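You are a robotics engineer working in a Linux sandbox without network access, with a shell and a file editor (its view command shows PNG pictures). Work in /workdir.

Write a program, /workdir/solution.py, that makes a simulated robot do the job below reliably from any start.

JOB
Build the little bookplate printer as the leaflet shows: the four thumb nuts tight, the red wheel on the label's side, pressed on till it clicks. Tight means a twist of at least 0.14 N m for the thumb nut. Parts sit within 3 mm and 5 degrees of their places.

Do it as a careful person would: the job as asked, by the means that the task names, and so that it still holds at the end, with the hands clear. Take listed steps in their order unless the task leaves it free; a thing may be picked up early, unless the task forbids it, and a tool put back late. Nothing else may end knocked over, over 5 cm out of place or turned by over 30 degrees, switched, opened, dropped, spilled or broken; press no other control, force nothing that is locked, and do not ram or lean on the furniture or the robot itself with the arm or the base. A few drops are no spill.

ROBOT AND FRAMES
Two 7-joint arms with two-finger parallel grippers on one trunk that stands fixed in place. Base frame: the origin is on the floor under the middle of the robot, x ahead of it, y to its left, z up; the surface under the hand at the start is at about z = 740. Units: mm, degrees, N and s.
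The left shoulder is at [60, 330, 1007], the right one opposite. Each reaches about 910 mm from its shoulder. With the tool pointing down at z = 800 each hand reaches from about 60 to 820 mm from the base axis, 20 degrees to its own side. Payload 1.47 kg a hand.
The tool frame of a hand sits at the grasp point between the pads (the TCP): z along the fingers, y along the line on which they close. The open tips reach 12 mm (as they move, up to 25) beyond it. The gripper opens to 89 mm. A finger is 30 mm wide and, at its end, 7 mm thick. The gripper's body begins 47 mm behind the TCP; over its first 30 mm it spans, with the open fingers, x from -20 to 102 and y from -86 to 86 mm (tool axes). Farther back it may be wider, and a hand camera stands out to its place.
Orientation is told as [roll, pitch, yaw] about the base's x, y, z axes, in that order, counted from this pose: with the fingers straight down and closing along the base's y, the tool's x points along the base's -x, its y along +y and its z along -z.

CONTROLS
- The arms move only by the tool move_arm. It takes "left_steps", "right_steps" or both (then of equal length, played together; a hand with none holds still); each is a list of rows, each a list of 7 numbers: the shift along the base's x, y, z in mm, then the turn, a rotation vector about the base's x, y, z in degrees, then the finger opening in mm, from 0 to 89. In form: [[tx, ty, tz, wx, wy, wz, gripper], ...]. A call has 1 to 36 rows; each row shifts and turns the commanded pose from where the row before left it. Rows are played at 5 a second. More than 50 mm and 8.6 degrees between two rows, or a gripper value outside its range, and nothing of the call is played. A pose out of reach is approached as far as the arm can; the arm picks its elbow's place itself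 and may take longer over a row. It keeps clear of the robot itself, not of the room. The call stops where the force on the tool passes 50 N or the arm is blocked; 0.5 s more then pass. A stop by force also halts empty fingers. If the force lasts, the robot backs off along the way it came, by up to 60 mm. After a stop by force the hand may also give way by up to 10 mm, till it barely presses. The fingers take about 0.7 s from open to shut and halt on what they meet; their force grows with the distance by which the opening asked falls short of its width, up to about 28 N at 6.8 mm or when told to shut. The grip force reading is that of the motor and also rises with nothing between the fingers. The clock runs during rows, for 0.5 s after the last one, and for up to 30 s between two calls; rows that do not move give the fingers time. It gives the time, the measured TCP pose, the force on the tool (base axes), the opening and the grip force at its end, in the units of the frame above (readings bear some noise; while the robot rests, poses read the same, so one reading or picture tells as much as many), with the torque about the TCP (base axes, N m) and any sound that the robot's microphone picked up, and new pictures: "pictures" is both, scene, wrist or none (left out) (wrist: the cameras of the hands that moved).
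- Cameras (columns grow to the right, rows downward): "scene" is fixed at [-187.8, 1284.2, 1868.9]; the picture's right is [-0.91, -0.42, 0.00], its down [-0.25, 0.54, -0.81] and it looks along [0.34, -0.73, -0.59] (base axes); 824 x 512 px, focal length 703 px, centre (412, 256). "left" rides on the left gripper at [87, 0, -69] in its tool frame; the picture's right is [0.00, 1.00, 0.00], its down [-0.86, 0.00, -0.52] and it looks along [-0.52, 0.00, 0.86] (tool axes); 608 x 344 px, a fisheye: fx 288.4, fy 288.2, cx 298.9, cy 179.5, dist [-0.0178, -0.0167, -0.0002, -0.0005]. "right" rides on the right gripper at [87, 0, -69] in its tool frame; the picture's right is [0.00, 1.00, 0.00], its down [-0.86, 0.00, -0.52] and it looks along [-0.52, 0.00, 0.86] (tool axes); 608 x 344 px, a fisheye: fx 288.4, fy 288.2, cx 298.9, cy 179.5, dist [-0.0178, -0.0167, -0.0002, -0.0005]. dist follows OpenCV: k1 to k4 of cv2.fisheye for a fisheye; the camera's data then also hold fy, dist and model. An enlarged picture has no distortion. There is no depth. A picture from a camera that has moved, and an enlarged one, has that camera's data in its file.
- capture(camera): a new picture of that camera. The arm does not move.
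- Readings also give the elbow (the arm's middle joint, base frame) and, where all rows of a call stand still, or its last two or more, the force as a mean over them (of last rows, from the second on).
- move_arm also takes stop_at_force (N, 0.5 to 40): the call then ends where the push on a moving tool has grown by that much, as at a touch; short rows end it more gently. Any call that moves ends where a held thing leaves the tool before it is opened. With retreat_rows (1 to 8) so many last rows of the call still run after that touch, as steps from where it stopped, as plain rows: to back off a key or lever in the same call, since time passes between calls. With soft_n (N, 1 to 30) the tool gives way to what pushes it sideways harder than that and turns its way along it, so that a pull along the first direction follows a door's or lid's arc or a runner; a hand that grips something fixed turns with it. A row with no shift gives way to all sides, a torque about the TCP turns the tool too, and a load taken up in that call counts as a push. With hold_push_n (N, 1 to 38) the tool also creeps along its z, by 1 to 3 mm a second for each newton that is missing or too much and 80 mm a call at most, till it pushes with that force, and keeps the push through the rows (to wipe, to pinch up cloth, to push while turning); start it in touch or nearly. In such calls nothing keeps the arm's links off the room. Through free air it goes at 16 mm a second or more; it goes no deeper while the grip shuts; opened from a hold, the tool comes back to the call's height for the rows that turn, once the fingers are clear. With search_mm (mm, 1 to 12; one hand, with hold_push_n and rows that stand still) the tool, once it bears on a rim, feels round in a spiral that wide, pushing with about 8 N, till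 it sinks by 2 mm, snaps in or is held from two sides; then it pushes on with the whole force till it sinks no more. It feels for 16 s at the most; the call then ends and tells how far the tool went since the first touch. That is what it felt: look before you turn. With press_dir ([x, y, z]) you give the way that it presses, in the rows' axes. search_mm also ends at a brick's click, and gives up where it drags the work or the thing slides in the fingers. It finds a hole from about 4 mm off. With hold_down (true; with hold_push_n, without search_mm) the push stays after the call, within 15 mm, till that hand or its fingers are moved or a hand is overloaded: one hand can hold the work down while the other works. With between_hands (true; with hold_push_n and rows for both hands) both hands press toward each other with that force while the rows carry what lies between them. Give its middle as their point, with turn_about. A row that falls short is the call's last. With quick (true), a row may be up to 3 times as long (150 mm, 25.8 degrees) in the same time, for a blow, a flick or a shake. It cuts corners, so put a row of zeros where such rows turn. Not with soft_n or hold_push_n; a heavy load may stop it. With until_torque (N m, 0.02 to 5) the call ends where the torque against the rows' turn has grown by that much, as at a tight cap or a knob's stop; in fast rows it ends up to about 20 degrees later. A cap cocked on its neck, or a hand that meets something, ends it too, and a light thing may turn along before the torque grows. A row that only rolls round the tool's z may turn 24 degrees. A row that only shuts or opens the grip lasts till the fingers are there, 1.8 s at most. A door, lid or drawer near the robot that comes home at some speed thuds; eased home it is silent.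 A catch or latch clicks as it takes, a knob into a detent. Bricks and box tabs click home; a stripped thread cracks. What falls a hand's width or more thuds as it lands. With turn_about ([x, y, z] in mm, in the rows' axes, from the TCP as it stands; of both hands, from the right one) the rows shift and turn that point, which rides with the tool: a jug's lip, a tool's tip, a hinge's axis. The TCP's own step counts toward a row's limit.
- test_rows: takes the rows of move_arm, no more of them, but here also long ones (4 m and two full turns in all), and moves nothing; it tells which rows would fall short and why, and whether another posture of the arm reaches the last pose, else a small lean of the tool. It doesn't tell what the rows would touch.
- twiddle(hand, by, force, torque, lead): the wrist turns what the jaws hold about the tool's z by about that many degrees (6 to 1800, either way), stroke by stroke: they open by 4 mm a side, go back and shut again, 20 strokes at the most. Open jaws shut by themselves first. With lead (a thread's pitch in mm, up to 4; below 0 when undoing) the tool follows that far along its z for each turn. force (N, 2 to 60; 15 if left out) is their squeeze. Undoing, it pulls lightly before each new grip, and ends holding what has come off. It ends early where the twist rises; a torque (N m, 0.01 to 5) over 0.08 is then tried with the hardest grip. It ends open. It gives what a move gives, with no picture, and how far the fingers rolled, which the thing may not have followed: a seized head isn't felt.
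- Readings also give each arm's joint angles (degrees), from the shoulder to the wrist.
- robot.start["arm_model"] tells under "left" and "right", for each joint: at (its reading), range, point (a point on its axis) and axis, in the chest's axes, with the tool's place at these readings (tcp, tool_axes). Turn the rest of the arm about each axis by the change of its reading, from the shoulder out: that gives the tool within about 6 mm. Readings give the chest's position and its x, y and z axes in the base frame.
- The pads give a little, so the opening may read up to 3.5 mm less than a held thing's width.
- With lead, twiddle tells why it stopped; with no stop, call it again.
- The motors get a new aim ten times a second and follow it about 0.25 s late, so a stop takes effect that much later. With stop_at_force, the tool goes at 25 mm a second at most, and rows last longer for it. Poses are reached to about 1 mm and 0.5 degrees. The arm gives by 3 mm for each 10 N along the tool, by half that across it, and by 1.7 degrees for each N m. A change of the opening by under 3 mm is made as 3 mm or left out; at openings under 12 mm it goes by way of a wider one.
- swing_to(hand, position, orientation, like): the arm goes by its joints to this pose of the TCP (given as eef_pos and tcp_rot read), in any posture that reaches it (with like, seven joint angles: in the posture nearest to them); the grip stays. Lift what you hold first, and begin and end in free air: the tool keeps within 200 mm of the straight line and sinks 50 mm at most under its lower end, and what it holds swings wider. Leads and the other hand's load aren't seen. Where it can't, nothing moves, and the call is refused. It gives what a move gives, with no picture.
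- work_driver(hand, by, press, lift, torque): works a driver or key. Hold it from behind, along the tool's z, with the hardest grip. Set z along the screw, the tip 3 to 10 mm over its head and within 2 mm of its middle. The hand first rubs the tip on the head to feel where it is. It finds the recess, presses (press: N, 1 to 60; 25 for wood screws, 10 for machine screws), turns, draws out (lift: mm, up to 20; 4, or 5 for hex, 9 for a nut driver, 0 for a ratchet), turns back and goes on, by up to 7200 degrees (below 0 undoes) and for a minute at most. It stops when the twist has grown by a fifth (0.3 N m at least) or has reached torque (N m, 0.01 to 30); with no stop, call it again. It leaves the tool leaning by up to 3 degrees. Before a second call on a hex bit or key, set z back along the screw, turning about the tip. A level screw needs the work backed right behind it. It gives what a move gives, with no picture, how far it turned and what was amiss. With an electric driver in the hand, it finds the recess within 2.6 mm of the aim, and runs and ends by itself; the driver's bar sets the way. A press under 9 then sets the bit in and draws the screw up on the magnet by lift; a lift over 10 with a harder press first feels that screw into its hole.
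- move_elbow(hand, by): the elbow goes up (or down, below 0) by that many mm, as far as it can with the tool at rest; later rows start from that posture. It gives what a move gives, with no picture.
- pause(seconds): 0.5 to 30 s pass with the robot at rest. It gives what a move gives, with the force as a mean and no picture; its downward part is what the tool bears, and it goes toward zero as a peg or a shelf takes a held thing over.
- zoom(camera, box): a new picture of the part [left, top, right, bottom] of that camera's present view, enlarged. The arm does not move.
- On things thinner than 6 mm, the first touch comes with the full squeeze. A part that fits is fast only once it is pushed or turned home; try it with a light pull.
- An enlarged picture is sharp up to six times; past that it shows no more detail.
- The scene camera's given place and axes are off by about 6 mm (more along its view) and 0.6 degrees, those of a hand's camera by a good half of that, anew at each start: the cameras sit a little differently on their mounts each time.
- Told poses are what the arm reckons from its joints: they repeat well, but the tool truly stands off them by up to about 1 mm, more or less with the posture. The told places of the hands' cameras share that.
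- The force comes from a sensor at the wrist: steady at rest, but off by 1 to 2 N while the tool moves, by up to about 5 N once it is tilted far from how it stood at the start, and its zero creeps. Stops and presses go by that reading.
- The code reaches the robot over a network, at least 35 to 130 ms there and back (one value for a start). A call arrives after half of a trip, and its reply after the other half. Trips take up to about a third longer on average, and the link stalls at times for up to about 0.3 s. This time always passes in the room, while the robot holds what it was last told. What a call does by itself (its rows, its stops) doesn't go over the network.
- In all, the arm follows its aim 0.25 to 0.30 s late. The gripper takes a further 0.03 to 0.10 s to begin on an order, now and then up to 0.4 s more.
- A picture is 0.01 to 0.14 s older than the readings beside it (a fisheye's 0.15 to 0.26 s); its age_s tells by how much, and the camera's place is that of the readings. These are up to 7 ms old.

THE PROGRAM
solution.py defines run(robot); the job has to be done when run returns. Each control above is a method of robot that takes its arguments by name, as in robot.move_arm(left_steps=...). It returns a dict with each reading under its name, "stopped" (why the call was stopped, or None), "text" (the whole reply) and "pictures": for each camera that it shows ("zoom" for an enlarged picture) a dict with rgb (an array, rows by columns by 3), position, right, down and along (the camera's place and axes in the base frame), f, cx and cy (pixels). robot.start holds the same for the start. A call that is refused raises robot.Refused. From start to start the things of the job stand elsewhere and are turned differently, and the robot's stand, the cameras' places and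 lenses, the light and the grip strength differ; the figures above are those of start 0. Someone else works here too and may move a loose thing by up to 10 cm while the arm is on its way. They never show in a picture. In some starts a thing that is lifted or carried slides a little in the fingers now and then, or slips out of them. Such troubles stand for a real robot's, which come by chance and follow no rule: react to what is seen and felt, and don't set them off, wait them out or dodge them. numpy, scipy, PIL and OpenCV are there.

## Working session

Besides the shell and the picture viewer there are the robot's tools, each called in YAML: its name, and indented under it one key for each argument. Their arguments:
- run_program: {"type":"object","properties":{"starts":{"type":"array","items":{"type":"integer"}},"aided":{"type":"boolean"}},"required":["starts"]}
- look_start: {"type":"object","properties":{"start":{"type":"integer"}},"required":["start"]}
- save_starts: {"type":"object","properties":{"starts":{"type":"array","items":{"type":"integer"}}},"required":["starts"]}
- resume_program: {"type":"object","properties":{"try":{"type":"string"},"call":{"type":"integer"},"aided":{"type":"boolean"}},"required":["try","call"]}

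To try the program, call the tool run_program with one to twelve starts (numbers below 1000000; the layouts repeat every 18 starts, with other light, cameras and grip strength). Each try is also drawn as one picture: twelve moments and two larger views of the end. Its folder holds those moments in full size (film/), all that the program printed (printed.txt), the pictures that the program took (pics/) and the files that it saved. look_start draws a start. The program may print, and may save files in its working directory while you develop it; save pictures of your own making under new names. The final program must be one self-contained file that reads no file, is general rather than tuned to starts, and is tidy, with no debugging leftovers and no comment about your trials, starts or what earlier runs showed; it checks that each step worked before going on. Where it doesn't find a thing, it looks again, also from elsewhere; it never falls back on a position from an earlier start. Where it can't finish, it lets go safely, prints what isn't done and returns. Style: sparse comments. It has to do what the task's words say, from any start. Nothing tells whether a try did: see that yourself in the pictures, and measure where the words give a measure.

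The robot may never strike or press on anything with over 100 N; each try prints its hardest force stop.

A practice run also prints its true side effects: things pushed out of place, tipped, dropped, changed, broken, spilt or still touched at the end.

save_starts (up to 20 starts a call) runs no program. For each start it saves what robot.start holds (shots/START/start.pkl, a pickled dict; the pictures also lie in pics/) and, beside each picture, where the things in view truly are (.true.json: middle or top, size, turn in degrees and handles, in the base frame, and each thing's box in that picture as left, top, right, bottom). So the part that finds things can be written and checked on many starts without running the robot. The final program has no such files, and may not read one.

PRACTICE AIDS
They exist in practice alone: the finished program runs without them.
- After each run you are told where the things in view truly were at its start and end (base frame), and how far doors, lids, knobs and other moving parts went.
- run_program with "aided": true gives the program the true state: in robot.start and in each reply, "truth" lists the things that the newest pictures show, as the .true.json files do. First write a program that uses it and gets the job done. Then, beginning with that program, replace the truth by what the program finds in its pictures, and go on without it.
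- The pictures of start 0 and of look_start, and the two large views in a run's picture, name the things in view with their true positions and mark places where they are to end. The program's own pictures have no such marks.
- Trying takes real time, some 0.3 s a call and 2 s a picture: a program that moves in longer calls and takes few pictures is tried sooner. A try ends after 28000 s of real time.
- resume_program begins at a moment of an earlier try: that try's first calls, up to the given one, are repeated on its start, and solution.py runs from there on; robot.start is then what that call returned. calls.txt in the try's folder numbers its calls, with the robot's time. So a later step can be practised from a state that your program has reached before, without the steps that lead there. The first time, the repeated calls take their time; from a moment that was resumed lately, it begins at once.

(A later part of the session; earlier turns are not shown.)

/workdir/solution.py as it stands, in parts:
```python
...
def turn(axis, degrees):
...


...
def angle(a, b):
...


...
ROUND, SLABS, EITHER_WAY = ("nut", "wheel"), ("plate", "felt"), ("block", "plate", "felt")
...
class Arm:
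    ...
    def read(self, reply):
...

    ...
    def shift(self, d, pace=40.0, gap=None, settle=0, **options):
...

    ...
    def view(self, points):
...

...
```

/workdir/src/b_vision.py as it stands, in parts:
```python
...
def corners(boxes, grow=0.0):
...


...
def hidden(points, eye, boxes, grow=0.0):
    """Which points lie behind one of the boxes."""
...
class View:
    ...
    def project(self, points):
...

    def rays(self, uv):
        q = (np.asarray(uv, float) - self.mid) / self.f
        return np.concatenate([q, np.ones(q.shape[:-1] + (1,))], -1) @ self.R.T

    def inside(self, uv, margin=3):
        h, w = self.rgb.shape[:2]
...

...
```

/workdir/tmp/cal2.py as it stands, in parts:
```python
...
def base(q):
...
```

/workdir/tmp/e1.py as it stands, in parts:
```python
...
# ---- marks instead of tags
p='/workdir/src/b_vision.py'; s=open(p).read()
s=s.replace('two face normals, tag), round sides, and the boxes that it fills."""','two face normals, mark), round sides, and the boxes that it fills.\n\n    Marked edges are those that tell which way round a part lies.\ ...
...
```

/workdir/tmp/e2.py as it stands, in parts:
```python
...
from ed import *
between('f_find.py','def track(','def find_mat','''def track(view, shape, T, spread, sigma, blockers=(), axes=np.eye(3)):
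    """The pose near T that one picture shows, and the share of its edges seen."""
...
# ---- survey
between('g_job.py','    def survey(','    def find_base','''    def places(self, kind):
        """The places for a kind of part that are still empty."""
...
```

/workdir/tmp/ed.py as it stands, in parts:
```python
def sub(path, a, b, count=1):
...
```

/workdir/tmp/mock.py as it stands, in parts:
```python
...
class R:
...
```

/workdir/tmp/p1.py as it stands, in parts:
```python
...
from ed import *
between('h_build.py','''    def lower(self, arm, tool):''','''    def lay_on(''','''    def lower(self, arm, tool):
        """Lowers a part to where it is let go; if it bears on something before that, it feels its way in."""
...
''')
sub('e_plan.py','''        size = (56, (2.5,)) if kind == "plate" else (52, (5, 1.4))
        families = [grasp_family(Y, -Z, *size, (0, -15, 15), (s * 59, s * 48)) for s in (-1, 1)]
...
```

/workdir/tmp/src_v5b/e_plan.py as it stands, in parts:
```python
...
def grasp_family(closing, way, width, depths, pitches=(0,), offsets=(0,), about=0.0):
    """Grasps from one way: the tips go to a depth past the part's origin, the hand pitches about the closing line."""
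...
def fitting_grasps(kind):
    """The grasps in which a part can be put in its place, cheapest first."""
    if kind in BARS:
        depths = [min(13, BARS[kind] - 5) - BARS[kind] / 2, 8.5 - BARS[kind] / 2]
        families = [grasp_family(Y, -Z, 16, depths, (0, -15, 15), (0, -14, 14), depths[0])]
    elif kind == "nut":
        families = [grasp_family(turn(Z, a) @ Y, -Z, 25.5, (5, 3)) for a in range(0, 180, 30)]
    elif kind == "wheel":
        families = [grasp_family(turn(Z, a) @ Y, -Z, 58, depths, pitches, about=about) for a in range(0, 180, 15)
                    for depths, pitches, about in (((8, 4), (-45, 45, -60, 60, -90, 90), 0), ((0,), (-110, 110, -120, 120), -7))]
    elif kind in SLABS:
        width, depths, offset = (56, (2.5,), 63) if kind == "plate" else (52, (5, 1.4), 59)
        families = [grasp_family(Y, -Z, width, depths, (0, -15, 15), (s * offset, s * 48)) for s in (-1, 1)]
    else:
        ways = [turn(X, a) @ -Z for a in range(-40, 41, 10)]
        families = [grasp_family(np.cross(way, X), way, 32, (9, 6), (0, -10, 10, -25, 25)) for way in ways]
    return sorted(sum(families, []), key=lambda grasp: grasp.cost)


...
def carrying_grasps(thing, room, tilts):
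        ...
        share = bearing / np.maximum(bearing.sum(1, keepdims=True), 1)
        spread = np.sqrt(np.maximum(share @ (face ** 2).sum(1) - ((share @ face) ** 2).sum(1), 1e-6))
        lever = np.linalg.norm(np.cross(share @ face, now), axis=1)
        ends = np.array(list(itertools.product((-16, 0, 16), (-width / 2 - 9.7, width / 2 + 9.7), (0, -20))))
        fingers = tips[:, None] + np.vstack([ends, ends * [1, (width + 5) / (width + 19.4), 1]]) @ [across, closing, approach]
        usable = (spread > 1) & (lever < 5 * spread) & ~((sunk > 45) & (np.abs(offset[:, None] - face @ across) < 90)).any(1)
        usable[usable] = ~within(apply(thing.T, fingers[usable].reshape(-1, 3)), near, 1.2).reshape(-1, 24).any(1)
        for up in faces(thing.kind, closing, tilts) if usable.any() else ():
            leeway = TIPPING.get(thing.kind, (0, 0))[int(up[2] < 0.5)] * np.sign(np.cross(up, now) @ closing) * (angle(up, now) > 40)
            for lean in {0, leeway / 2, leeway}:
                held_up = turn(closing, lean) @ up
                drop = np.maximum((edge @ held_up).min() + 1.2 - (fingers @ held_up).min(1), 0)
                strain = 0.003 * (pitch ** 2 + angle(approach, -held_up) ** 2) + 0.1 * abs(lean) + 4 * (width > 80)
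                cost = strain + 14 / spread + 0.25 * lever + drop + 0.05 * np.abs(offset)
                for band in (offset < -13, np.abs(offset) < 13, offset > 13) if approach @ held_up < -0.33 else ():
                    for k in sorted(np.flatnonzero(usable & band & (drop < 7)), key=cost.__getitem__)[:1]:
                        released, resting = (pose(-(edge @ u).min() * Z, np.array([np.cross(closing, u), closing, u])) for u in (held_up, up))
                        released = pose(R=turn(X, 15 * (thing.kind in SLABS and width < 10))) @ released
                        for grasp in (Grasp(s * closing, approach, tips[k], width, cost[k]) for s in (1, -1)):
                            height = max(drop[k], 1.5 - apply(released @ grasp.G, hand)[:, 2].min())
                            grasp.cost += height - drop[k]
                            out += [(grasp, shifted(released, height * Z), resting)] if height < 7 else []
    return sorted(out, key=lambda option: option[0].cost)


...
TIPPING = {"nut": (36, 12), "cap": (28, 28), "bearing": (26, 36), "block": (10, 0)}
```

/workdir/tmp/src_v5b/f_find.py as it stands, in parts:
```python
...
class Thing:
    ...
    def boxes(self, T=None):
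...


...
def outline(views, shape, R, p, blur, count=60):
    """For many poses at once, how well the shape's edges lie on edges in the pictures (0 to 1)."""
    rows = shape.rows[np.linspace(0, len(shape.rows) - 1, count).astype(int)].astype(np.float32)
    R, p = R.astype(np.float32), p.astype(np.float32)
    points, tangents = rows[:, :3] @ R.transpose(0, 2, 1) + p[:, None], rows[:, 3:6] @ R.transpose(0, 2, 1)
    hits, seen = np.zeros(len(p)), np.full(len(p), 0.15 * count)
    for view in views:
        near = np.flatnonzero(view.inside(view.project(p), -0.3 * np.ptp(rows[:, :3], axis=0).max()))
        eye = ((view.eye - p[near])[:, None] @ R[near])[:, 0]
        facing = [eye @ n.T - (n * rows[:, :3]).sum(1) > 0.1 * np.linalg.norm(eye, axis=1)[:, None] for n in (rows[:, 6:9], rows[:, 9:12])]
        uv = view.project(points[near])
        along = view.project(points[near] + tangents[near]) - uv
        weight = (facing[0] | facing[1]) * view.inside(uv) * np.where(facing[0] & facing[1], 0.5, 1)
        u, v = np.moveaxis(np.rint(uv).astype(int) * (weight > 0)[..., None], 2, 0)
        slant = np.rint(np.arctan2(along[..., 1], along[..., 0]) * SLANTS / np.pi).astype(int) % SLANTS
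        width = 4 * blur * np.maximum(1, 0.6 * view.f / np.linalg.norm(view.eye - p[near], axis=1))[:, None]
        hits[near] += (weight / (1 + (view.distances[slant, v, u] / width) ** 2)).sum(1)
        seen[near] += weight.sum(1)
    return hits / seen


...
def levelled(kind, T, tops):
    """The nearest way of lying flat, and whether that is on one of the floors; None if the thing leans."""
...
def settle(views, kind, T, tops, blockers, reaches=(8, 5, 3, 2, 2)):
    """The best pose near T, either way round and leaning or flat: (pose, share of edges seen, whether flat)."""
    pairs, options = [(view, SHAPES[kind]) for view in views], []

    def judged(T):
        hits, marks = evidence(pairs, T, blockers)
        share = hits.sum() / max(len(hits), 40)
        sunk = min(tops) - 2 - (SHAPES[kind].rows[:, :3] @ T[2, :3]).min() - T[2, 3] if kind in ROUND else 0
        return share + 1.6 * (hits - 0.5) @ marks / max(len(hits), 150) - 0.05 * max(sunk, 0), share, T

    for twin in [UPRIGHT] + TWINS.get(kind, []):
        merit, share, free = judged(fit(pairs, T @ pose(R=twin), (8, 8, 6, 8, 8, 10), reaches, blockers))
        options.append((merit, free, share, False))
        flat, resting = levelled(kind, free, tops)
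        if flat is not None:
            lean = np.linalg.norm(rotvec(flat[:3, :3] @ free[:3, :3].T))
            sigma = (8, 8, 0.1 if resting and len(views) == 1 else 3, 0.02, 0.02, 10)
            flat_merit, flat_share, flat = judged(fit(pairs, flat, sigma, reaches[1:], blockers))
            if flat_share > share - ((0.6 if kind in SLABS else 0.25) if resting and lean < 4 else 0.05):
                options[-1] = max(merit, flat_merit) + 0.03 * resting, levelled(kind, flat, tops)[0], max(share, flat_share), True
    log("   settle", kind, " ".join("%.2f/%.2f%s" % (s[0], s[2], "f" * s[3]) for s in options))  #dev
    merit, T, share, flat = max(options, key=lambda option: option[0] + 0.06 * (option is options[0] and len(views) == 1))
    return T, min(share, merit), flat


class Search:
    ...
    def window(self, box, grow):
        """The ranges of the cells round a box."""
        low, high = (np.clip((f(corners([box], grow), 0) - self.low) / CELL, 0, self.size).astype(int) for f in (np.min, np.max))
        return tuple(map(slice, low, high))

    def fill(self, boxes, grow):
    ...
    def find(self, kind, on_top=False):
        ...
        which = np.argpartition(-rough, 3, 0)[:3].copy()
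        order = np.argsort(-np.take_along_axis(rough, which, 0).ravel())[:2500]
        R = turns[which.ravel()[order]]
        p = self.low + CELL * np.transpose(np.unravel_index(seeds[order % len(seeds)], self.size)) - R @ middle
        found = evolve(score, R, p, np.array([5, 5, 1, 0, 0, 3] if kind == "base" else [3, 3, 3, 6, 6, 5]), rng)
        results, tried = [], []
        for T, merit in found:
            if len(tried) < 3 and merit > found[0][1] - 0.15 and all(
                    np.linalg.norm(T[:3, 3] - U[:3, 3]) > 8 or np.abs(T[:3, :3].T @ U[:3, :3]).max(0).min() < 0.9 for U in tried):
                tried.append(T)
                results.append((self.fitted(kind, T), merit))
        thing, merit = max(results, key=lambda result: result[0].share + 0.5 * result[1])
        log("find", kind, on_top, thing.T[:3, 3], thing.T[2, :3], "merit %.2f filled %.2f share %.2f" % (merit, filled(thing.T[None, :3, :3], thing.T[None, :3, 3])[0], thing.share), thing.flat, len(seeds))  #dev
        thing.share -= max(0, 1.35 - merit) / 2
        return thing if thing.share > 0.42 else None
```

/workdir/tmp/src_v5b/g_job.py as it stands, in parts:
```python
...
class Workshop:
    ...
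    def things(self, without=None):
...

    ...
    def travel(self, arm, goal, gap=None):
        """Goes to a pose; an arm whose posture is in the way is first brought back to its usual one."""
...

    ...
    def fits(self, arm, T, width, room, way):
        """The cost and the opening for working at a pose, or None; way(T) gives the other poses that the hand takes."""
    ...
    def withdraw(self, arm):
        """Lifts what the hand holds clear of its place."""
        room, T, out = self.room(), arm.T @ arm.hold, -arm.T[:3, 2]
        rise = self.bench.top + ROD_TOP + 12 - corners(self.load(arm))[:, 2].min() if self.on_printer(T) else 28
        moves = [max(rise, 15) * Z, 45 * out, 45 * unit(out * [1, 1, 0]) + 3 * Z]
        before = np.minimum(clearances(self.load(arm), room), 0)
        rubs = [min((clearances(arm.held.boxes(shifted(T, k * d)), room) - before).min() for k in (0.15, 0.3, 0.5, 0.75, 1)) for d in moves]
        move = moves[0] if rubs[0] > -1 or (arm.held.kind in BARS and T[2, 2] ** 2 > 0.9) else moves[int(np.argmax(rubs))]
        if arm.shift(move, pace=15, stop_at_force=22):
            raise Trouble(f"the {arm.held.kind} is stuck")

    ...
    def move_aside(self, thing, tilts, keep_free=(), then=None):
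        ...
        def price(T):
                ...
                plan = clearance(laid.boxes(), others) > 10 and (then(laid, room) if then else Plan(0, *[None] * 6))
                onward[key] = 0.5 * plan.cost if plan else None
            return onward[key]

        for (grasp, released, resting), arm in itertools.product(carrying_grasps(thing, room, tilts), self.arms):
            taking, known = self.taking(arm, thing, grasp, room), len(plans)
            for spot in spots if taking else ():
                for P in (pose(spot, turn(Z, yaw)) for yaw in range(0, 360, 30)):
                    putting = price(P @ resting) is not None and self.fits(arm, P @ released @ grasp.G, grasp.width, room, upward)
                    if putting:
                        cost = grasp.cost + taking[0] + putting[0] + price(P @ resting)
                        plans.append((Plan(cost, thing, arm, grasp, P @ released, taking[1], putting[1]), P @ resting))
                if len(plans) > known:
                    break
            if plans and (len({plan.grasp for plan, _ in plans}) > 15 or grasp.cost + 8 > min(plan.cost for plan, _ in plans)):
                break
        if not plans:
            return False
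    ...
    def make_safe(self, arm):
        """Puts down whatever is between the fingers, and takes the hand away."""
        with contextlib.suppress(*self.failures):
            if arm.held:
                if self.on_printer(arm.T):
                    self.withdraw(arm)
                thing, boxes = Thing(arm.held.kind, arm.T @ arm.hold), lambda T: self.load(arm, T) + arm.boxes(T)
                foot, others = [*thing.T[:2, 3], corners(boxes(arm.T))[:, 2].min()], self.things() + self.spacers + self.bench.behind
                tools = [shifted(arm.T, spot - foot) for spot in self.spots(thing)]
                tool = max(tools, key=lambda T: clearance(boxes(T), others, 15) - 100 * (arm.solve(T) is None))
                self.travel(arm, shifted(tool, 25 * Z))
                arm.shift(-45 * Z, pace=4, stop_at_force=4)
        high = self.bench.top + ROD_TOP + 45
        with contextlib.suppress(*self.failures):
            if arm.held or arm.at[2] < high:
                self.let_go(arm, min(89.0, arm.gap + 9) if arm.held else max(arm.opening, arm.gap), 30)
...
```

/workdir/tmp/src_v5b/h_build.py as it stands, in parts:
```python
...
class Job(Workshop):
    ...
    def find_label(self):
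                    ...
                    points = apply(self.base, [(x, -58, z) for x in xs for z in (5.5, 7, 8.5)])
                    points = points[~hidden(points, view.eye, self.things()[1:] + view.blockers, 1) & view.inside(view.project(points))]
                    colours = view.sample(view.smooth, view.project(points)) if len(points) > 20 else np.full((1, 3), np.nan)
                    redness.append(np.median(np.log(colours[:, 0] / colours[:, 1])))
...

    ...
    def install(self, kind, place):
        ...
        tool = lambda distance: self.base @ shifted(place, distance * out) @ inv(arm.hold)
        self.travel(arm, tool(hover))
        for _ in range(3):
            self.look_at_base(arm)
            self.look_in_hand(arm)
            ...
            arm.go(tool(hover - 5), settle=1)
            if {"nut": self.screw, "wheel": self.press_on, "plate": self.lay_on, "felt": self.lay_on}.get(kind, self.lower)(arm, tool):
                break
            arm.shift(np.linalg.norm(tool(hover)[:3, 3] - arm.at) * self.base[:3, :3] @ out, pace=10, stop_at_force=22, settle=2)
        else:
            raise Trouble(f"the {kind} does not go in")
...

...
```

```bash
cd /workdir && python3 - <<'EOF'
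import sys
sys.path.insert(0,'tmp')
from ed import sub
sub('b_vision.py','''    def rays(self, uv):
        q = (np.asarray(uv, float) - self.mid) / self.f
        return np.concatenate([q, np.ones(q.shape[:-1] + (1,))], -1) @ self.R.T

''','')
sub('e_plan.py','''        families = [grasp_family(turn(Z, a) @ Y, -Z, 58, depths, pitches, about=about) for a in range(0, 180, 15)
                    for depths, pitches, about in (((8, 4), (-45, 45, -60, 60, -90, 90), 0), ((0,), (-110, 110, -120, 120), -7))]
''','''        ways = ((8, 4), (-45, 45, -60, 60, -90, 90), 0), ((0,), (-110, 110, -120, 120), -7)
        families = [grasp_family(turn(Z, a) @ Y, -Z, 58, depths, pitches, about=about) for a in range(0, 180, 15)
                    for depths, pitches, about in ways]
''')
sub('e_plan.py','''            leeway = TIPPING.get(thing.kind, (0, 0))[int(up[2] < 0.5)] * np.sign(np.cross(up, now) @ closing) * (angle(up, now) > 40)
''','''            leeway = TIPPING.get(thing.kind, (0, 0))[int(up[2] < 0.5)] * (angle(up, now) > 40)
            leeway = leeway * np.sign(np.cross(up, now) @ closing)
''')
sub('e_plan.py','''np.array([np.cross(closing, u), closing, u])) for u in (held_up, up))
''','''np.array([np.cross(closing, u), closing, u]))
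                                             for u in (held_up, up))
''')
sub('f_find.py','''np.linalg.norm(eye, axis=1)[:, None] for n in (rows[:, 6:9], rows[:, 9:12])]
''','''np.linalg.norm(eye, axis=1)[:, None]
                  for n in (rows[:, 6:9], rows[:, 9:12])]
''')
sub('f_find.py','''                options[-1] = max(merit, flat_merit) + 0.03 * resting, levelled(kind, flat, tops)[0], max(share, flat_share), True
''','''                merit = max(merit, flat_merit) + 0.03 * resting
                options[-1] = merit, levelled(kind, flat, tops)[0], max(share, flat_share), True
''')
sub('f_find.py','''0, self.size).astype(int) for f in (np.min, np.max))
''','''0, self.size).astype(int)
                     for f in (np.min, np.max))
''')
sub('f_find.py','''.max(0).min() < 0.9 for U in tried):
''','''.max(0).min() < 0.9
                    for U in tried):
''')
sub('g_job.py','''- before).min() for k in (0.15, 0.3, 0.5, 0.75, 1)) for d in moves]
''','''- before).min()
                    for k in (0.15, 0.3, 0.5, 0.75, 1)) for d in moves]
''')
sub('g_job.py','''                    putting = price(P @ resting) is not None and self.fits(arm, P @ released @ grasp.G, grasp.width, room, upward)
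''','''                    tool = P @ released @ grasp.G
                    putting = price(P @ resting) is not None and self.fits(arm, tool, grasp.width, room, upward)
''')
sub('g_job.py','''                foot, others = [*thing.T[:2, 3], corners(boxes(arm.T))[:, 2].min()], self.things() + self.spacers + self.bench.behind
''','''                foot = [*thing.T[:2, 3], corners(boxes(arm.T))[:, 2].min()]
                others = self.things() + self.spacers + self.bench.behind
''')
sub('h_build.py','''                    points = points[~hidden(points, view.eye, self.things()[1:] + view.blockers, 1) & view.inside(view.project(points))]
''','''                    points = points[view.inside(view.project(points))]
                    points = points[~hidden(points, view.eye, self.things()[1:] + view.blockers, 1)]
''')
sub('h_build.py','''            if {"nut": self.screw, "wheel": self.press_on, "plate": self.lay_on, "felt": self.lay_on}.get(kind, self.lower)(arm, tool):
''','''            if put_in(arm, tool):
''')
sub('h_build.py','''        self.travel(arm, tool(hover))
        for _ in range(3):
''','''        put_in = self.lay_on if kind in SLABS else {"nut": self.screw, "wheel": self.press_on}.get(kind, self.lower)
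        self.travel(arm, tool(hover))
        for _ in range(3):
''')
sub('h_build.py','''            arm.shift(np.linalg.norm(tool(hover)[:3, 3] - arm.at) * self.base[:3, :3] @ out, pace=10, stop_at_force=22, settle=2)
''','''            way_back = np.linalg.norm(tool(hover)[:3, 3] - arm.at) * self.base[:3, :3] @ out
            arm.shift(way_back, pace=10, stop_at_force=22, settle=2)
''')
EOF
./mk.sh; awk 'length>128{print FNR": "length": "$0}' solution.py; diff -r src tmp/src_v5b | head -120; cat tmp/all_mock.sh; python3 -m pyflakes solution.py 2>&1 | head
python3 - <<'EOF'
import ast,re
s=open('/workdir/solution.py').read()
t=ast.parse(s)
names=[n.name for n in ast.walk(t) if isinstance(n,(ast.FunctionDef,ast.ClassDef))]
for n in set(names):
    if len(re.findall(r'\b'+n+r'\b',s))<2: print('unused',n)
for n in t.body:
    if isinstance(n,ast.Assign):
        for x in ast.walk(n.targets[0]):
            if isinstance(x,ast.Name) and len(re.findall(r'\b'+x.id+r'\b',s))<2: print('unused const',x.id)
attrs=set(re.findall(r'self\.(\w+)',s))
for a in attrs:
    if len(re.findall(r'\.'+a+r'\b',s))<2 and a not in names: print('attr',a)
EOF
```

```text
1818 solution.py
diff -r src/b_vision.py tmp/src_v5b/b_vision.py
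110a111,118
>     def rays(self, uv):
>         q = (np.asarray(uv, float) - self.mid) / self.f
>         return np.concatenate([q, np.ones(q.shape[:-1] + (1,))], -1) @ self.R.T
> 
>     def on_plane(self, uv, z):
>         d = self.rays(uv)
>         return self.eye + d * ((z - self.eye[2]) / np.minimum(d[..., 2:], -1e-3))
> 
diff -r src/d_arm.py tmp/src_v5b/d_arm.py
37c37
<         self.force, self.moment = np.array(reply[n + "_force"]), np.array(reply[n + "_moment"])  #dev
---
>         self.force, self.moment = np.array(reply[n + "_force"]), np.array(reply[n + "_moment"])
diff -r src/e_plan.py tmp/src_v5b/e_plan.py
71d70
<         ways = ((8, 4), (-45, 45, -60, 60, -90, 90), 0), ((0,), (-110, 110, -120, 120), -7)
73c72
<                     for depths, pitches, about in ways]
---
>                     for depths, pitches, about in (((8, 4), (-45, 45, -60, 60, -90, 90), 0), ((0,), (-110, 110, -120, 120), -7))]
128,129c127
<             leeway = TIPPING.get(thing.kind, (0, 0))[int(up[2] < 0.5)] * (angle(up, now) > 40)
<             leeway = leeway * np.sign(np.cross(up, now) @ closing)
---
>             leeway = TIPPING.get(thing.kind, (0, 0))[int(up[2] < 0.5)] * np.sign(np.cross(up, now) @ closing) * (angle(up, now) > 40)
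137,138c135
<                         released, resting = (pose(-(edge @ u).min() * Z, np.array([np.cross(closing, u), closing, u]))
<                                              for u in (held_up, up))
---
>                         released, resting = (pose(-(edge @ u).min() * Z, np.array([np.cross(closing, u), closing, u])) for u in (held_up, up))
diff -r src/f_find.py tmp/src_v5b/f_find.py
73,74c73
<         facing = [eye @ n.T - (n * rows[:, :3]).sum(1) > 0.1 * np.linalg.norm(eye, axis=1)[:, None]
<                   for n in (rows[:, 6:9], rows[:, 9:12])]
---
>         facing = [eye @ n.T - (n * rows[:, :3]).sum(1) > 0.1 * np.linalg.norm(eye, axis=1)[:, None] for n in (rows[:, 6:9], rows[:, 9:12])]
212,213c211
<                 merit = max(merit, flat_merit) + 0.03 * resting
<                 options[-1] = merit, levelled(kind, flat, tops)[0], max(share, flat_share), True
---
>                 options[-1] = max(merit, flat_merit) + 0.03 * resting, levelled(kind, flat, tops)[0], max(share, flat_share), True
235,236c233
<         low, high = (np.clip((f(corners([box], grow), 0) - self.low) / CELL, 0, self.size).astype(int)
<                      for f in (np.min, np.max))
---
>         low, high = (np.clip((f(corners([box], grow), 0) - self.low) / CELL, 0, self.size).astype(int) for f in (np.min, np.max))
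326,327c323
<                     np.linalg.norm(T[:3, 3] - U[:3, 3]) > 8 or np.abs(T[:3, :3].T @ U[:3, :3]).max(0).min() < 0.9
<                     for U in tried):
---
>                     np.linalg.norm(T[:3, 3] - U[:3, 3]) > 8 or np.abs(T[:3, :3].T @ U[:3, :3]).max(0).min() < 0.9 for U in tried):
diff -r src/g_job.py tmp/src_v5b/g_job.py
277,278c277
<         rubs = [min((clearances(arm.held.boxes(shifted(T, k * d)), room) - before).min()
<                     for k in (0.15, 0.3, 0.5, 0.75, 1)) for d in moves]
---
>         rubs = [min((clearances(arm.held.boxes(shifted(T, k * d)), room) - before).min() for k in (0.15, 0.3, 0.5, 0.75, 1)) for d in moves]
318,319c317
<                     tool = P @ released @ grasp.G
<                     putting = price(P @ resting) is not None and self.fits(arm, tool, grasp.width, room, upward)
---
>                     putting = price(P @ resting) is not None and self.fits(arm, P @ released @ grasp.G, grasp.width, room, upward)
351,352c349
<                 foot = [*thing.T[:2, 3], corners(boxes(arm.T))[:, 2].min()]
<                 others = self.things() + self.spacers + self.bench.behind
---
>                 foot, others = [*thing.T[:2, 3], corners(boxes(arm.T))[:, 2].min()], self.things() + self.spacers + self.bench.behind
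diff -r src/h_build.py tmp/src_v5b/h_build.py
80,81c80
<                     points = points[view.inside(view.project(points))]
<                     points = points[~hidden(points, view.eye, self.things()[1:] + view.blockers, 1)]
---
>                     points = points[~hidden(points, view.eye, self.things()[1:] + view.blockers, 1) & view.inside(view.project(points))]
210d208
<         put_in = self.lay_on if kind in SLABS else {"nut": self.screw, "wheel": self.press_on}.get(kind, self.lower)
218c216
<             if put_in(arm, tool):
---
>             if {"nut": self.screw, "wheel": self.press_on, "plate": self.lay_on, "felt": self.lay_on}.get(kind, self.lower)(arm, tool):
220,221c218
<             way_back = np.linalg.norm(tool(hover)[:3, 3] - arm.at) * self.base[:3, :3] @ out
<             arm.shift(way_back, pace=10, stop_at_force=22, settle=2)
---
>             arm.shift(np.linalg.norm(tool(hover)[:3, 3] - arm.at) * self.base[:3, :3] @ out, pace=10, stop_at_force=22, settle=2)
cd /workdir
(OMP_NUM_THREADS=1 timeout 560 python3 tmp/mock.py 0 2 4 6 8 10 12 14 16 > tmp/o1.txt 2>&1 & OMP_NUM_THREADS=1 timeout 560 python3 tmp/mock.py 1 3 5 7 9 11 13 15 17 > tmp/o2.txt 2>&1; wait); cat tmp/o1.txt tmp/o2.txt | cut -c1-220
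python3.13: No module named pyflakes
unused run
```

run_program:
  starts: [9000,9001,9002,9003,9004,9005,9006,9007,9008]
  aided: false

```text
start 9000: the program ran to its end; ended at 1354 s after 404 calls; force stops 0; side effects: none; picture: runs/038_start9000/film.png
truly, at the start (base frame, mm): printer base middle [535.0, -60.0, 805.0], turned -90.0 degrees; lower bearing middle [535.0, 78.0, 760.0], turned -171.0 degrees; lower bearing middle [446.0, 288.0, 760.0], turned -40.0 degrees; side block middle [585.0, 245.0, 772.0], turned -90.0 degrees; side block middle [383.0, 89.0, 772.0], turned 55.0 degrees; bearing cap middle [398.0, 392.0, 748.0], turned -1.0 degrees; bearing cap middle [504.0, 150.0, 757.0], turned -45.0 degrees; short roller middle [550.0, -300.0, 767.0], turned -90.0 degrees; long roller middle [537.0, -225.0, 767.0], turned -90.0 degrees; bed plate middle [395.0, -320.0, 761.0], turned -90.0 degrees; felt pad middle [388.0, -60.0, 759.0], turned -90.0 degrees; thumb nut middle [441.0, 48.0, 755.0], turned -90.0 degrees; thumb nut middle [353.0, 168.0, 755.0], turned -169.0 degrees; thumb nut middle [332.0, 295.0, 750.0], turned -38.0 degrees; thumb nut middle [575.0, 338.0, 755.0], turned 65.0 degrees; hand wheel middle [600.0, -422.0, 763.0], turned 67.0 degrees
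truly, at the end (base frame, mm): printer base middle [535.0, -60.0, 805.0], turned -90.0 degrees; lower bearing middle [579.0, -60.0, 774.0], turned 90.0 degrees; lower bearing middle [492.0, -60.0, 774.0], turned -91.0 degrees; side block middle [493.0, -60.0, 808.0], turned -90.0 degrees; side block middle [579.0, -60.0, 808.0], turned 90.0 degrees; bearing cap middle [492.0, -60.0, 839.0], turned -90.0 degrees; bearing cap middle [579.0, -60.0, 839.0], turned -90.0 degrees; short roller middle [536.0, -59.0, 784.0], turned -90.0 degrees; long roller middle [526.0, -60.0, 830.0], turned -90.0 degrees; bed plate middle [536.0, -60.0, 805.0], turned 90.0 degrees; felt pad middle [535.0, -60.0, 811.0], turned -91.0 degrees; thumb nut middle [492.0, -90.0, 854.0], turned -106.0 degrees; thumb nut middle [578.0, -30.0, 854.0], turned -170.0 degrees; thumb nut middle [492.0, -30.0, 854.0], turned -172.0 degrees; thumb nut middle [578.0, -90.0, 854.0], turned -115.0 degrees; hand wheel middle [460.0, -60.0, 830.0], turned 90.0 degrees
Trouble: the plate slipped out of the fingers
Trouble: the wheel is not where it was
The printer is built.

start 9001: the program ran to its end; ended at 1270 s after 356 calls; force stops 0; side effects: none; picture: runs/038_start9001/film.png
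truly, at the start (base frame, mm): printer base middle [535.0, -60.0, 805.0], turned -90.0 degrees; lower bearing middle [585.0, 125.0, 760.0], turned -90.0 degrees; lower bearing middle [375.0, 49.0, 760.0], turned 177.0 degrees; side block middle [575.0, 285.0, 772.0], turned -170.0 degrees; side block middle [460.0, 91.0, 772.0], turned 0.0 degrees; bearing cap middle [371.0, 360.0, 757.0], turned 113.0 degrees; bearing cap middle [466.0, 204.0, 757.0], turned -50.0 degrees; short roller middle [550.0, -300.0, 767.0], turned -90.0 degrees; long roller middle [537.0, -225.0, 767.0], turned -90.0 degrees; bed plate middle [395.0, -320.0, 761.0], turned -90.0 degrees; felt pad middle [388.0, -60.0, 759.0], turned -90.0 degrees; thumb nut middle [593.0, 210.0, 755.0], turned 132.0 degrees; thumb nut middle [494.0, 341.0, 755.0], turned -135.0 degrees; thumb nut middle [428.0, 326.0, 755.0], turned 41.0 degrees; thumb nut middle [532.0, 202.0, 755.0], turned 116.0 degrees; hand wheel middle [565.0, -457.0, 763.0], turned 32.0 degrees
truly, at the end (base frame, mm): printer base middle [535.0, -60.0, 805.0], turned -90.0 degrees; lower bearing middle [492.0, -60.0, 774.0], turned -91.0 degrees; lower bearing middle [579.0, -59.0, 774.0], turned 90.0 degrees; side block middle [493.0, -60.0, 808.0], turned 90.0 degrees; side block middle [579.0, -60.0, 808.0], turned -90.0 degrees; bearing cap middle [493.0, -60.0, 839.0], turned 90.0 degrees; bearing cap middle [579.0, -59.0, 839.0], turned -90.0 degrees; short roller middle [537.0, -60.0, 784.0], turned -90.0 degrees; long roller middle [526.0, -59.0, 830.0], turned -90.0 degrees; bed plate middle [535.0, -60.0, 805.0], turned -90.0 degrees; felt pad middle [535.0, -59.0, 811.0], turned -90.0 degrees; thumb nut middle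 [492.0, -30.0, 854.0], turned 163.0 degrees; thumb nut middle [492.0, -90.0, 854.0], turned 179.0 degrees; thumb nut middle [578.0, -30.0, 854.0], turned 9.0 degrees; thumb nut middle [578.0, -90.0, 854.0], turned 84.0 degrees; hand wheel middle [460.0, -59.0, 830.0], turned 90.0 degrees
Trouble: the fingers missed the cap
The printer is built.

start 9002: the program ran to its end; ended at 1424 s after 448 calls; force stops 0; side effects: none; picture: runs/038_start9002/film.png
truly, at the start (base frame, mm): printer base middle [609.0, -57.0, 805.0], turned 105.0 degrees; lower bearing middle [653.0, 143.0, 760.0], turned -176.0 degrees; lower bearing middle [538.0, 137.0, 760.0], turned 74.0 degrees; side block middle [708.0, 279.0, 772.0], turned 95.0 degrees; side block middle [447.0, 346.0, 772.0], turned 74.0 degrees; bearing cap middle [557.0, 367.0, 756.0], turned -97.0 degrees; bearing cap middle [506.0, 371.0, 756.0], turned -86.0 degrees; short roller middle [650.0, -300.0, 767.0], turned -90.0 degrees; long roller middle [637.0, -225.0, 767.0], turned -90.0 degrees; bed plate middle [495.0, -320.0, 761.0], turned -90.0 degrees; felt pad middle [488.0, -60.0, 759.0], turned -90.0 degrees; thumb nut middle [499.0, 218.0, 755.0], turned -74.0 degrees; thumb nut middle [432.0, 88.0, 751.0], turned -116.0 degrees; thumb nut middle [608.0, 354.0, 755.0], turned -38.0 degrees; thumb nut middle [658.0, 249.0, 755.0], turned 44.0 degrees; hand wheel middle [626.0, -445.0, 763.0], turned -92.0 degrees
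truly, at the end (base frame, mm): printer base middle [595.0, -61.0, 805.0], turned 90.0 degrees; lower bearing middle [637.0, -61.0, 774.0], turned 90.0 degrees; lower bearing middle [552.0, -61.0, 774.0], turned 91.0 degrees; side block middle [637.0, -61.0, 808.0], turned 90.0 degrees; side block middle [551.0, -61.0, 808.0], turned -90.0 degrees; bearing cap middle [551.0, -61.0, 839.0], turned 90.0 degrees; bearing cap middle [638.0, -61.0, 839.0], turned 90.0 degrees; short roller middle [595.0, -61.0, 784.0], turned -90.0 degrees; long roller middle [605.0, -61.0, 830.0], turned 89.0 degrees; bed plate middle [594.0, -60.0, 805.0], turned 90.0 degrees; felt pad middle [595.0, -60.0, 811.0], turned -90.0 degrees; thumb nut middle [637.0, -31.0, 854.0], turned -104.0 degrees; thumb nut middle [638.0, -91.0, 854.0], turned 81.0 degrees; thumb nut middle [552.0, -91.0, 854.0], turned -68.0 degrees; thumb nut middle [551.0, -31.0, 854.0], turned 84.0 degrees; hand wheel middle [670.0, -62.0, 830.0], turned 89.0 degrees
The printer is built.

start 9003: the program ran to its end; ended at 1278 s after 406 calls; force stops 0; side effects: none; picture: runs/038_start9003/film.png
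truly, at the start (base frame, mm): printer base middle [485.0, -10.0, 805.0], turned -90.0 degrees; lower bearing middle [335.0, 155.0, 760.0], turned -176.0 degrees; lower bearing middle [410.0, 418.0, 760.0], turned 160.0 degrees; side block middle [511.0, 371.0, 772.0], turned 16.0 degrees; side block middle [296.0, 247.0, 772.0], turned 94.0 degrees; bearing cap middle [413.0, 272.0, 757.0], turned -49.0 degrees; bearing cap middle [546.0, 255.0, 757.0], turned 80.0 degrees; short roller middle [500.0, -250.0, 767.0], turned -90.0 degrees; long roller middle [487.0, -175.0, 767.0], turned -90.0 degrees; bed plate middle [345.0, -270.0, 761.0], turned -90.0 degrees; felt pad middle [338.0, -10.0, 759.0], turned -90.0 degrees; thumb nut middle [406.0, 340.0, 755.0], turned -13.0 degrees; thumb nut middle [481.0, 221.0, 755.0], turned 127.0 degrees; thumb nut middle [303.0, 399.0, 755.0], turned 27.0 degrees; thumb nut middle [356.0, 113.0, 755.0], turned 38.0 degrees; hand wheel middle [505.0, -375.0, 763.0], turned -112.0 degrees
truly, at the end (base frame, mm): printer base middle [485.0, -10.0, 805.0], turned -90.0 degrees; lower bearing middle [443.0, -10.0, 774.0], turned 90.0 degrees; lower bearing middle [528.0, -10.0, 774.0], turned 90.0 degrees; side block middle [443.0, -10.0, 808.0], turned -90.0 degrees; side block middle [529.0, -10.0, 808.0], turned 90.0 degrees; bearing cap middle [529.0, -10.0, 839.0], turned -90.0 degrees; bearing cap middle [442.0, -10.0, 839.0], turned 90.0 degrees; short roller middle [486.0, -10.0, 784.0], turned -90.0 degrees; long roller middle [475.0, -10.0, 830.0], turned -90.0 degrees; bed plate middle [485.0, -9.0, 805.0], turned -90.0 degrees; felt pad middle [485.0, -11.0, 811.0], turned -90.0 degrees; thumb nut middle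 [528.0, 20.0, 854.0], turned -44.0 degrees; thumb nut middle [528.0, -40.0, 854.0], turned 97.0 degrees; thumb nut middle [442.0, 20.0, 854.0], turned 47.0 degrees; thumb nut middle [442.0, -40.0, 854.0], turned 22.0 degrees; hand wheel middle [410.0, -10.0, 830.0], turned 90.0 degrees
Trouble: the cap slipped out of the fingers
Trouble: the nut slipped out of the fingers
The printer is built.

start 9004: the program ran to its end; ended at 1297 s after 372 calls; force stops 0; side effects: none; picture: runs/038_start9004/film.png
truly, at the start (base frame, mm): printer base middle [480.0, 73.0, 805.0], turned -90.0 degrees; lower bearing middle [531.0, 258.0, 760.0], turned -90.0 degrees; lower bearing middle [401.0, 379.0, 760.0], turned -90.0 degrees; side block middle [323.0, 341.0, 772.0], turned 47.0 degrees; side block middle [418.0, 267.0, 772.0], turned 2.0 degrees; bearing cap middle [317.0, 252.0, 757.0], turned -142.0 degrees; bearing cap middle [457.0, 467.0, 757.0], turned -19.0 degrees; short roller middle [495.0, -167.0, 767.0], turned -90.0 degrees; long roller middle [482.0, -92.0, 767.0], turned -90.0 degrees; bed plate middle [340.0, -186.0, 761.0], turned -90.0 degrees; felt pad middle [333.0, 74.0, 759.0], turned -90.0 degrees; thumb nut middle [536.0, 410.0, 755.0], turned 135.0 degrees; thumb nut middle [277.0, 483.0, 750.0], turned -30.0 degrees; thumb nut middle [349.0, 494.0, 755.0], turned -60.0 degrees; thumb nut middle [414.0, 214.0, 755.0], turned 34.0 degrees; hand wheel middle [536.0, -267.0, 763.0], turned 16.0 degrees
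truly, at the end (base frame, mm): printer base middle [481.0, 73.0, 805.0], turned -90.0 degrees; lower bearing middle [438.0, 73.0, 774.0], turned -90.0 degrees; lower bearing middle [524.0, 73.0, 774.0], turned 90.0 degrees; side block middle [438.0, 74.0, 808.0], turned -90.0 degrees; side block middle [524.0, 73.0, 808.0], turned -90.0 degrees; bearing cap middle [524.0, 73.0, 839.0], turned -90.0 degrees; bearing cap middle [438.0, 74.0, 839.0], turned -90.0 degrees; short roller middle [481.0, 74.0, 784.0], turned -90.0 degrees; long roller middle [471.0, 73.0, 830.0], turned -90.0 degrees; bed plate middle [481.0, 73.0, 805.0], turned -90.0 degrees; felt pad middle [481.0, 72.0, 811.0], turned -90.0 degrees; thumb nut middle [523.0, 43.0, 854.0], turned -53.0 degrees; thumb nut middle [438.0, 103.0, 854.0], turned -6.0 degrees; thumb nut middle [524.0, 103.0, 854.0], turned -119.0 degrees; thumb nut middle [437.0, 43.0, 854.0], turned 36.0 degrees; hand wheel middle [405.0, 73.0, 830.0], turned -90.0 degrees
The printer is built.

start 9005: the program ran to its end; ended at 1281 s after 359 calls; force stops 0; side effects: none; picture: runs/038_start9005/film.png
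truly, at the start (base frame, mm): printer base middle [635.0, 40.0, 805.0], turned -90.0 degrees; lower bearing middle [685.0, 225.0, 760.0], turned -90.0 degrees; lower bearing middle [617.0, 421.0, 760.0], turned -19.0 degrees; side block middle [685.0, 345.0, 772.0], turned -90.0 degrees; side block middle [571.0, 178.0, 772.0], turned -16.0 degrees; bearing cap middle [620.0, 345.0, 757.0], turned -90.0 degrees; bearing cap middle [566.0, 299.0, 757.0], turned -57.0 degrees; short roller middle [650.0, -200.0, 767.0], turned -90.0 degrees; long roller middle [637.0, -125.0, 767.0], turned -90.0 degrees; bed plate middle [495.0, -220.0, 761.0], turned -90.0 degrees; felt pad middle [488.0, 40.0, 759.0], turned -90.0 degrees; thumb nut middle [521.0, 400.0, 755.0], turned -76.0 degrees; thumb nut middle [487.0, 223.0, 755.0], turned 150.0 degrees; thumb nut middle [460.0, 158.0, 755.0], turned 74.0 degrees; thumb nut middle [426.0, 267.0, 746.0], turned 91.0 degrees; hand wheel middle [583.0, -310.0, 763.0], turned -99.0 degrees
truly, at the end (base frame, mm): printer base middle [635.0, 40.0, 805.0], turned -90.0 degrees; lower bearing middle [593.0, 40.0, 774.0], turned -90.0 degrees; lower bearing middle [678.0, 40.0, 774.0], turned -90.0 degrees; side block middle [593.0, 41.0, 808.0], turned 90.0 degrees; side block middle [679.0, 40.0, 808.0], turned -90.0 degrees; bearing cap middle [593.0, 41.0, 839.0], turned 90.0 degrees; bearing cap middle [679.0, 40.0, 839.0], turned -90.0 degrees; short roller middle [637.0, 40.0, 784.0], turned -90.0 degrees; long roller middle [625.0, 41.0, 830.0], turned -90.0 degrees; bed plate middle [635.0, 40.0, 805.0], turned -90.0 degrees; felt pad middle [635.0, 40.0, 811.0], turned -90.0 degrees; thumb nut middle [678.0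, 10.0, 854.0], turned -97.0 degrees; thumb nut middle [678.0, 70.0, 854.0], turned 142.0 degrees; thumb nut middle [592.0, 10.0, 854.0], turned 75.0 degrees; thumb nut middle [592.0, 70.0, 854.0], turned 77.0 degrees; hand wheel middle [560.0, 41.0, 830.0], turned -90.0 degrees
Trouble: the fingers missed the bearing
The printer is built.

start 9006: the program ran to its end; ended at 1238 s after 334 calls; force stops 0; side effects: none; picture: runs/038_start9006/film.png
truly, at the start (base frame, mm): printer base middle [546.0, -89.0, 805.0], turned -90.0 degrees; lower bearing middle [634.0, 123.0, 760.0], turned -90.0 degrees; lower bearing middle [500.0, 281.0, 760.0], turned -113.0 degrees; side block middle [515.0, 362.0, 772.0], turned -163.0 degrees; side block middle [653.0, 221.0, 772.0], turned 93.0 degrees; bearing cap middle [627.0, 312.0, 757.0], turned -155.0 degrees; bearing cap middle [410.0, 81.0, 757.0], turned 36.0 degrees; short roller middle [600.0, -302.0, 767.0], turned -90.0 degrees; long roller middle [587.0, -227.0, 767.0], turned -90.0 degrees; bed plate middle [445.0, -323.0, 761.0], turned -90.0 degrees; felt pad middle [437.0, -63.0, 759.0], turned -90.0 degrees; thumb nut middle [422.0, 344.0, 755.0], turned -131.0 degrees; thumb nut middle [502.0, 193.0, 755.0], turned 5.0 degrees; thumb nut middle [515.0, 95.0, 755.0], turned -140.0 degrees; thumb nut middle [577.0, 49.0, 755.0], turned 53.0 degrees; hand wheel middle [591.0, -466.0, 763.0], turned 118.0 degrees
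truly, at the end (base frame, mm): printer base middle [547.0, -89.0, 805.0], turned -91.0 degrees; lower bearing middle [504.0, -89.0, 774.0], turned -90.0 degrees; lower bearing middle [590.0, -89.0, 774.0], turned 90.0 degrees; side block middle [590.0, -90.0, 808.0], turned 89.0 degrees; side block middle [504.0, -89.0, 808.0], turned -92.0 degrees; bearing cap middle [503.0, -89.0, 839.0], turned 90.0 degrees; bearing cap middle [590.0, -90.0, 839.0], turned 89.0 degrees; short roller middle [547.0, -89.0, 784.0], turned -91.0 degrees; long roller middle [537.0, -89.0, 830.0], turned -91.0 degrees; bed plate middle [547.0, -89.0, 805.0], turned 89.0 degrees; felt pad middle [547.0, -88.0, 811.0], turned -90.0 degrees; thumb nut middle [590.0, -59.0, 854.0], turned -160.0 degrees; thumb nut middle [504.0, -59.0, 854.0], turned -24.0 degrees; thumb nut middle [503.0, -119.0, 854.0], turned -157.0 degrees; thumb nut middle [589.0, -119.0, 854.0], turned 7.0 degrees; hand wheel middle [472.0, -88.0, 830.0], turned -91.0 degrees
The printer is built.

start 9007: the program ran to its end; ended at 1359 s after 396 calls; force stops 0; side effects: none; picture: runs/038_start9007/film.png
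truly, at the start (base frame, mm): printer base middle [585.0, -60.0, 805.0], turned -90.0 degrees; lower bearing middle [635.0, 125.0, 760.0], turned -90.0 degrees; lower bearing middle [480.0, 100.0, 760.0], turned 45.0 degrees; side block middle [622.0, 284.0, 772.0], turned 55.0 degrees; side block middle [596.0, 109.0, 772.0], turned -77.0 degrees; bearing cap middle [545.0, 194.0, 757.0], turned 84.0 degrees; bearing cap middle [376.0, 252.0, 748.0], turned 87.0 degrees; short roller middle [600.0, -300.0, 767.0], turned -90.0 degrees; long roller middle [587.0, -225.0, 767.0], turned -90.0 degrees; bed plate middle [445.0, -320.0, 761.0], turned -90.0 degrees; felt pad middle [438.0, -60.0, 759.0], turned -90.0 degrees; thumb nut middle [540.0, 295.0, 755.0], turned -83.0 degrees; thumb nut middle [477.0, 206.0, 755.0], turned -42.0 degrees; thumb nut middle [489.0, 330.0, 755.0], turned -63.0 degrees; thumb nut middle [401.0, 112.0, 755.0], turned -22.0 degrees; hand wheel middle [526.0, -432.0, 763.0], turned -156.0 degrees
truly, at the end (base frame, mm): printer base middle [586.0, -60.0, 805.0], turned -90.0 degrees; lower bearing middle [543.0, -59.0, 774.0], turned -90.0 degrees; lower bearing middle [629.0, -60.0, 774.0], turned 90.0 degrees; side block middle [629.0, -60.0, 808.0], turned -90.0 degrees; side block middle [543.0, -59.0, 808.0], turned -90.0 degrees; bearing cap middle [629.0, -59.0, 839.0], turned 90.0 degrees; bearing cap middle [543.0, -59.0, 839.0], turned -90.0 degrees; short roller middle [587.0, -59.0, 784.0], turned -90.0 degrees; long roller middle [576.0, -59.0, 830.0], turned -90.0 degrees; bed plate middle [586.0, -59.0, 805.0], turned 90.0 degrees; felt pad middle [586.0, -59.0, 811.0], turned -90.0 degrees; thumb nut middle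 [543.0, -90.0, 854.0], turned -111.0 degrees; thumb nut middle [629.0, -90.0, 854.0], turned -96.0 degrees; thumb nut middle [543.0, -30.0, 854.0], turned -97.0 degrees; thumb nut middle [629.0, -30.0, 854.0], turned -24.0 degrees; hand wheel middle [511.0, -59.0, 830.0], turned -90.0 degrees
Trouble: the fingers missed the nut
Trouble: the nut slipped out of the fingers
The printer is built.

start 9008: the program ran to its end; ended at 1197 s after 339 calls; force stops 0; side effects: none; picture: runs/038_start9008/film.png
truly, at the start (base frame, mm): printer base middle [502.0, 28.0, 805.0], turned -83.0 degrees; lower bearing middle [580.0, 204.0, 760.0], turned 120.0 degrees; lower bearing middle [387.0, 466.0, 760.0], turned 36.0 degrees; side block middle [495.0, 421.0, 772.0], turned -72.0 degrees; side block middle [518.0, 207.0, 772.0], turned -94.0 degrees; bearing cap middle [468.0, 309.0, 757.0], turned -26.0 degrees; bearing cap middle [537.0, 316.0, 757.0], turned -84.0 degrees; short roller middle [546.0, -196.0, 767.0], turned -90.0 degrees; long roller middle [534.0, -121.0, 767.0], turned -90.0 degrees; bed plate middle [391.0, -215.0, 761.0], turned -90.0 degrees; felt pad middle [385.0, 45.0, 759.0], turned -90.0 degrees; thumb nut middle [325.0, 308.0, 752.0], turned -86.0 degrees; thumb nut middle [456.0, 226.0, 755.0], turned -19.0 degrees; thumb nut middle [331.0, 367.0, 751.0], turned -56.0 degrees; thumb nut middle [365.0, 170.0, 755.0], turned -94.0 degrees; hand wheel middle [477.0, -360.0, 763.0], turned 47.0 degrees
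truly, at the end (base frame, mm): printer base middle [503.0, 28.0, 805.0], turned -83.0 degrees; lower bearing middle [460.0, 23.0, 774.0], turned 98.0 degrees; lower bearing middle [545.0, 33.0, 774.0], turned -83.0 degrees; side block middle [460.0, 23.0, 808.0], turned -83.0 degrees; side block middle [546.0, 33.0, 808.0], turned -83.0 degrees; bearing cap middle [546.0, 33.0, 839.0], turned -83.0 degrees; bearing cap middle [460.0, 23.0, 839.0], turned -83.0 degrees; short roller middle [504.0, 28.0, 784.0], turned -83.0 degrees; long roller middle [493.0, 27.0, 830.0], turned -83.0 degrees; bed plate middle [503.0, 28.0, 805.0], turned -83.0 degrees; felt pad middle [503.0, 28.0, 811.0], turned -83.0 degrees; thumb nut middle [457.0, 53.0, 854.0], turned 165.0 degrees; thumb nut middle [464.0, -7.0, 854.0], turned -59.0 degrees; thumb nut middle [549.0, 4.0, 854.0], turned -166.0 degrees; thumb nut middle [542.0, 63.0, 854.0], turned -91.0 degrees; hand wheel middle [428.0, 19.0, 830.0], turned 97.0 degrees
The printer is built.
```

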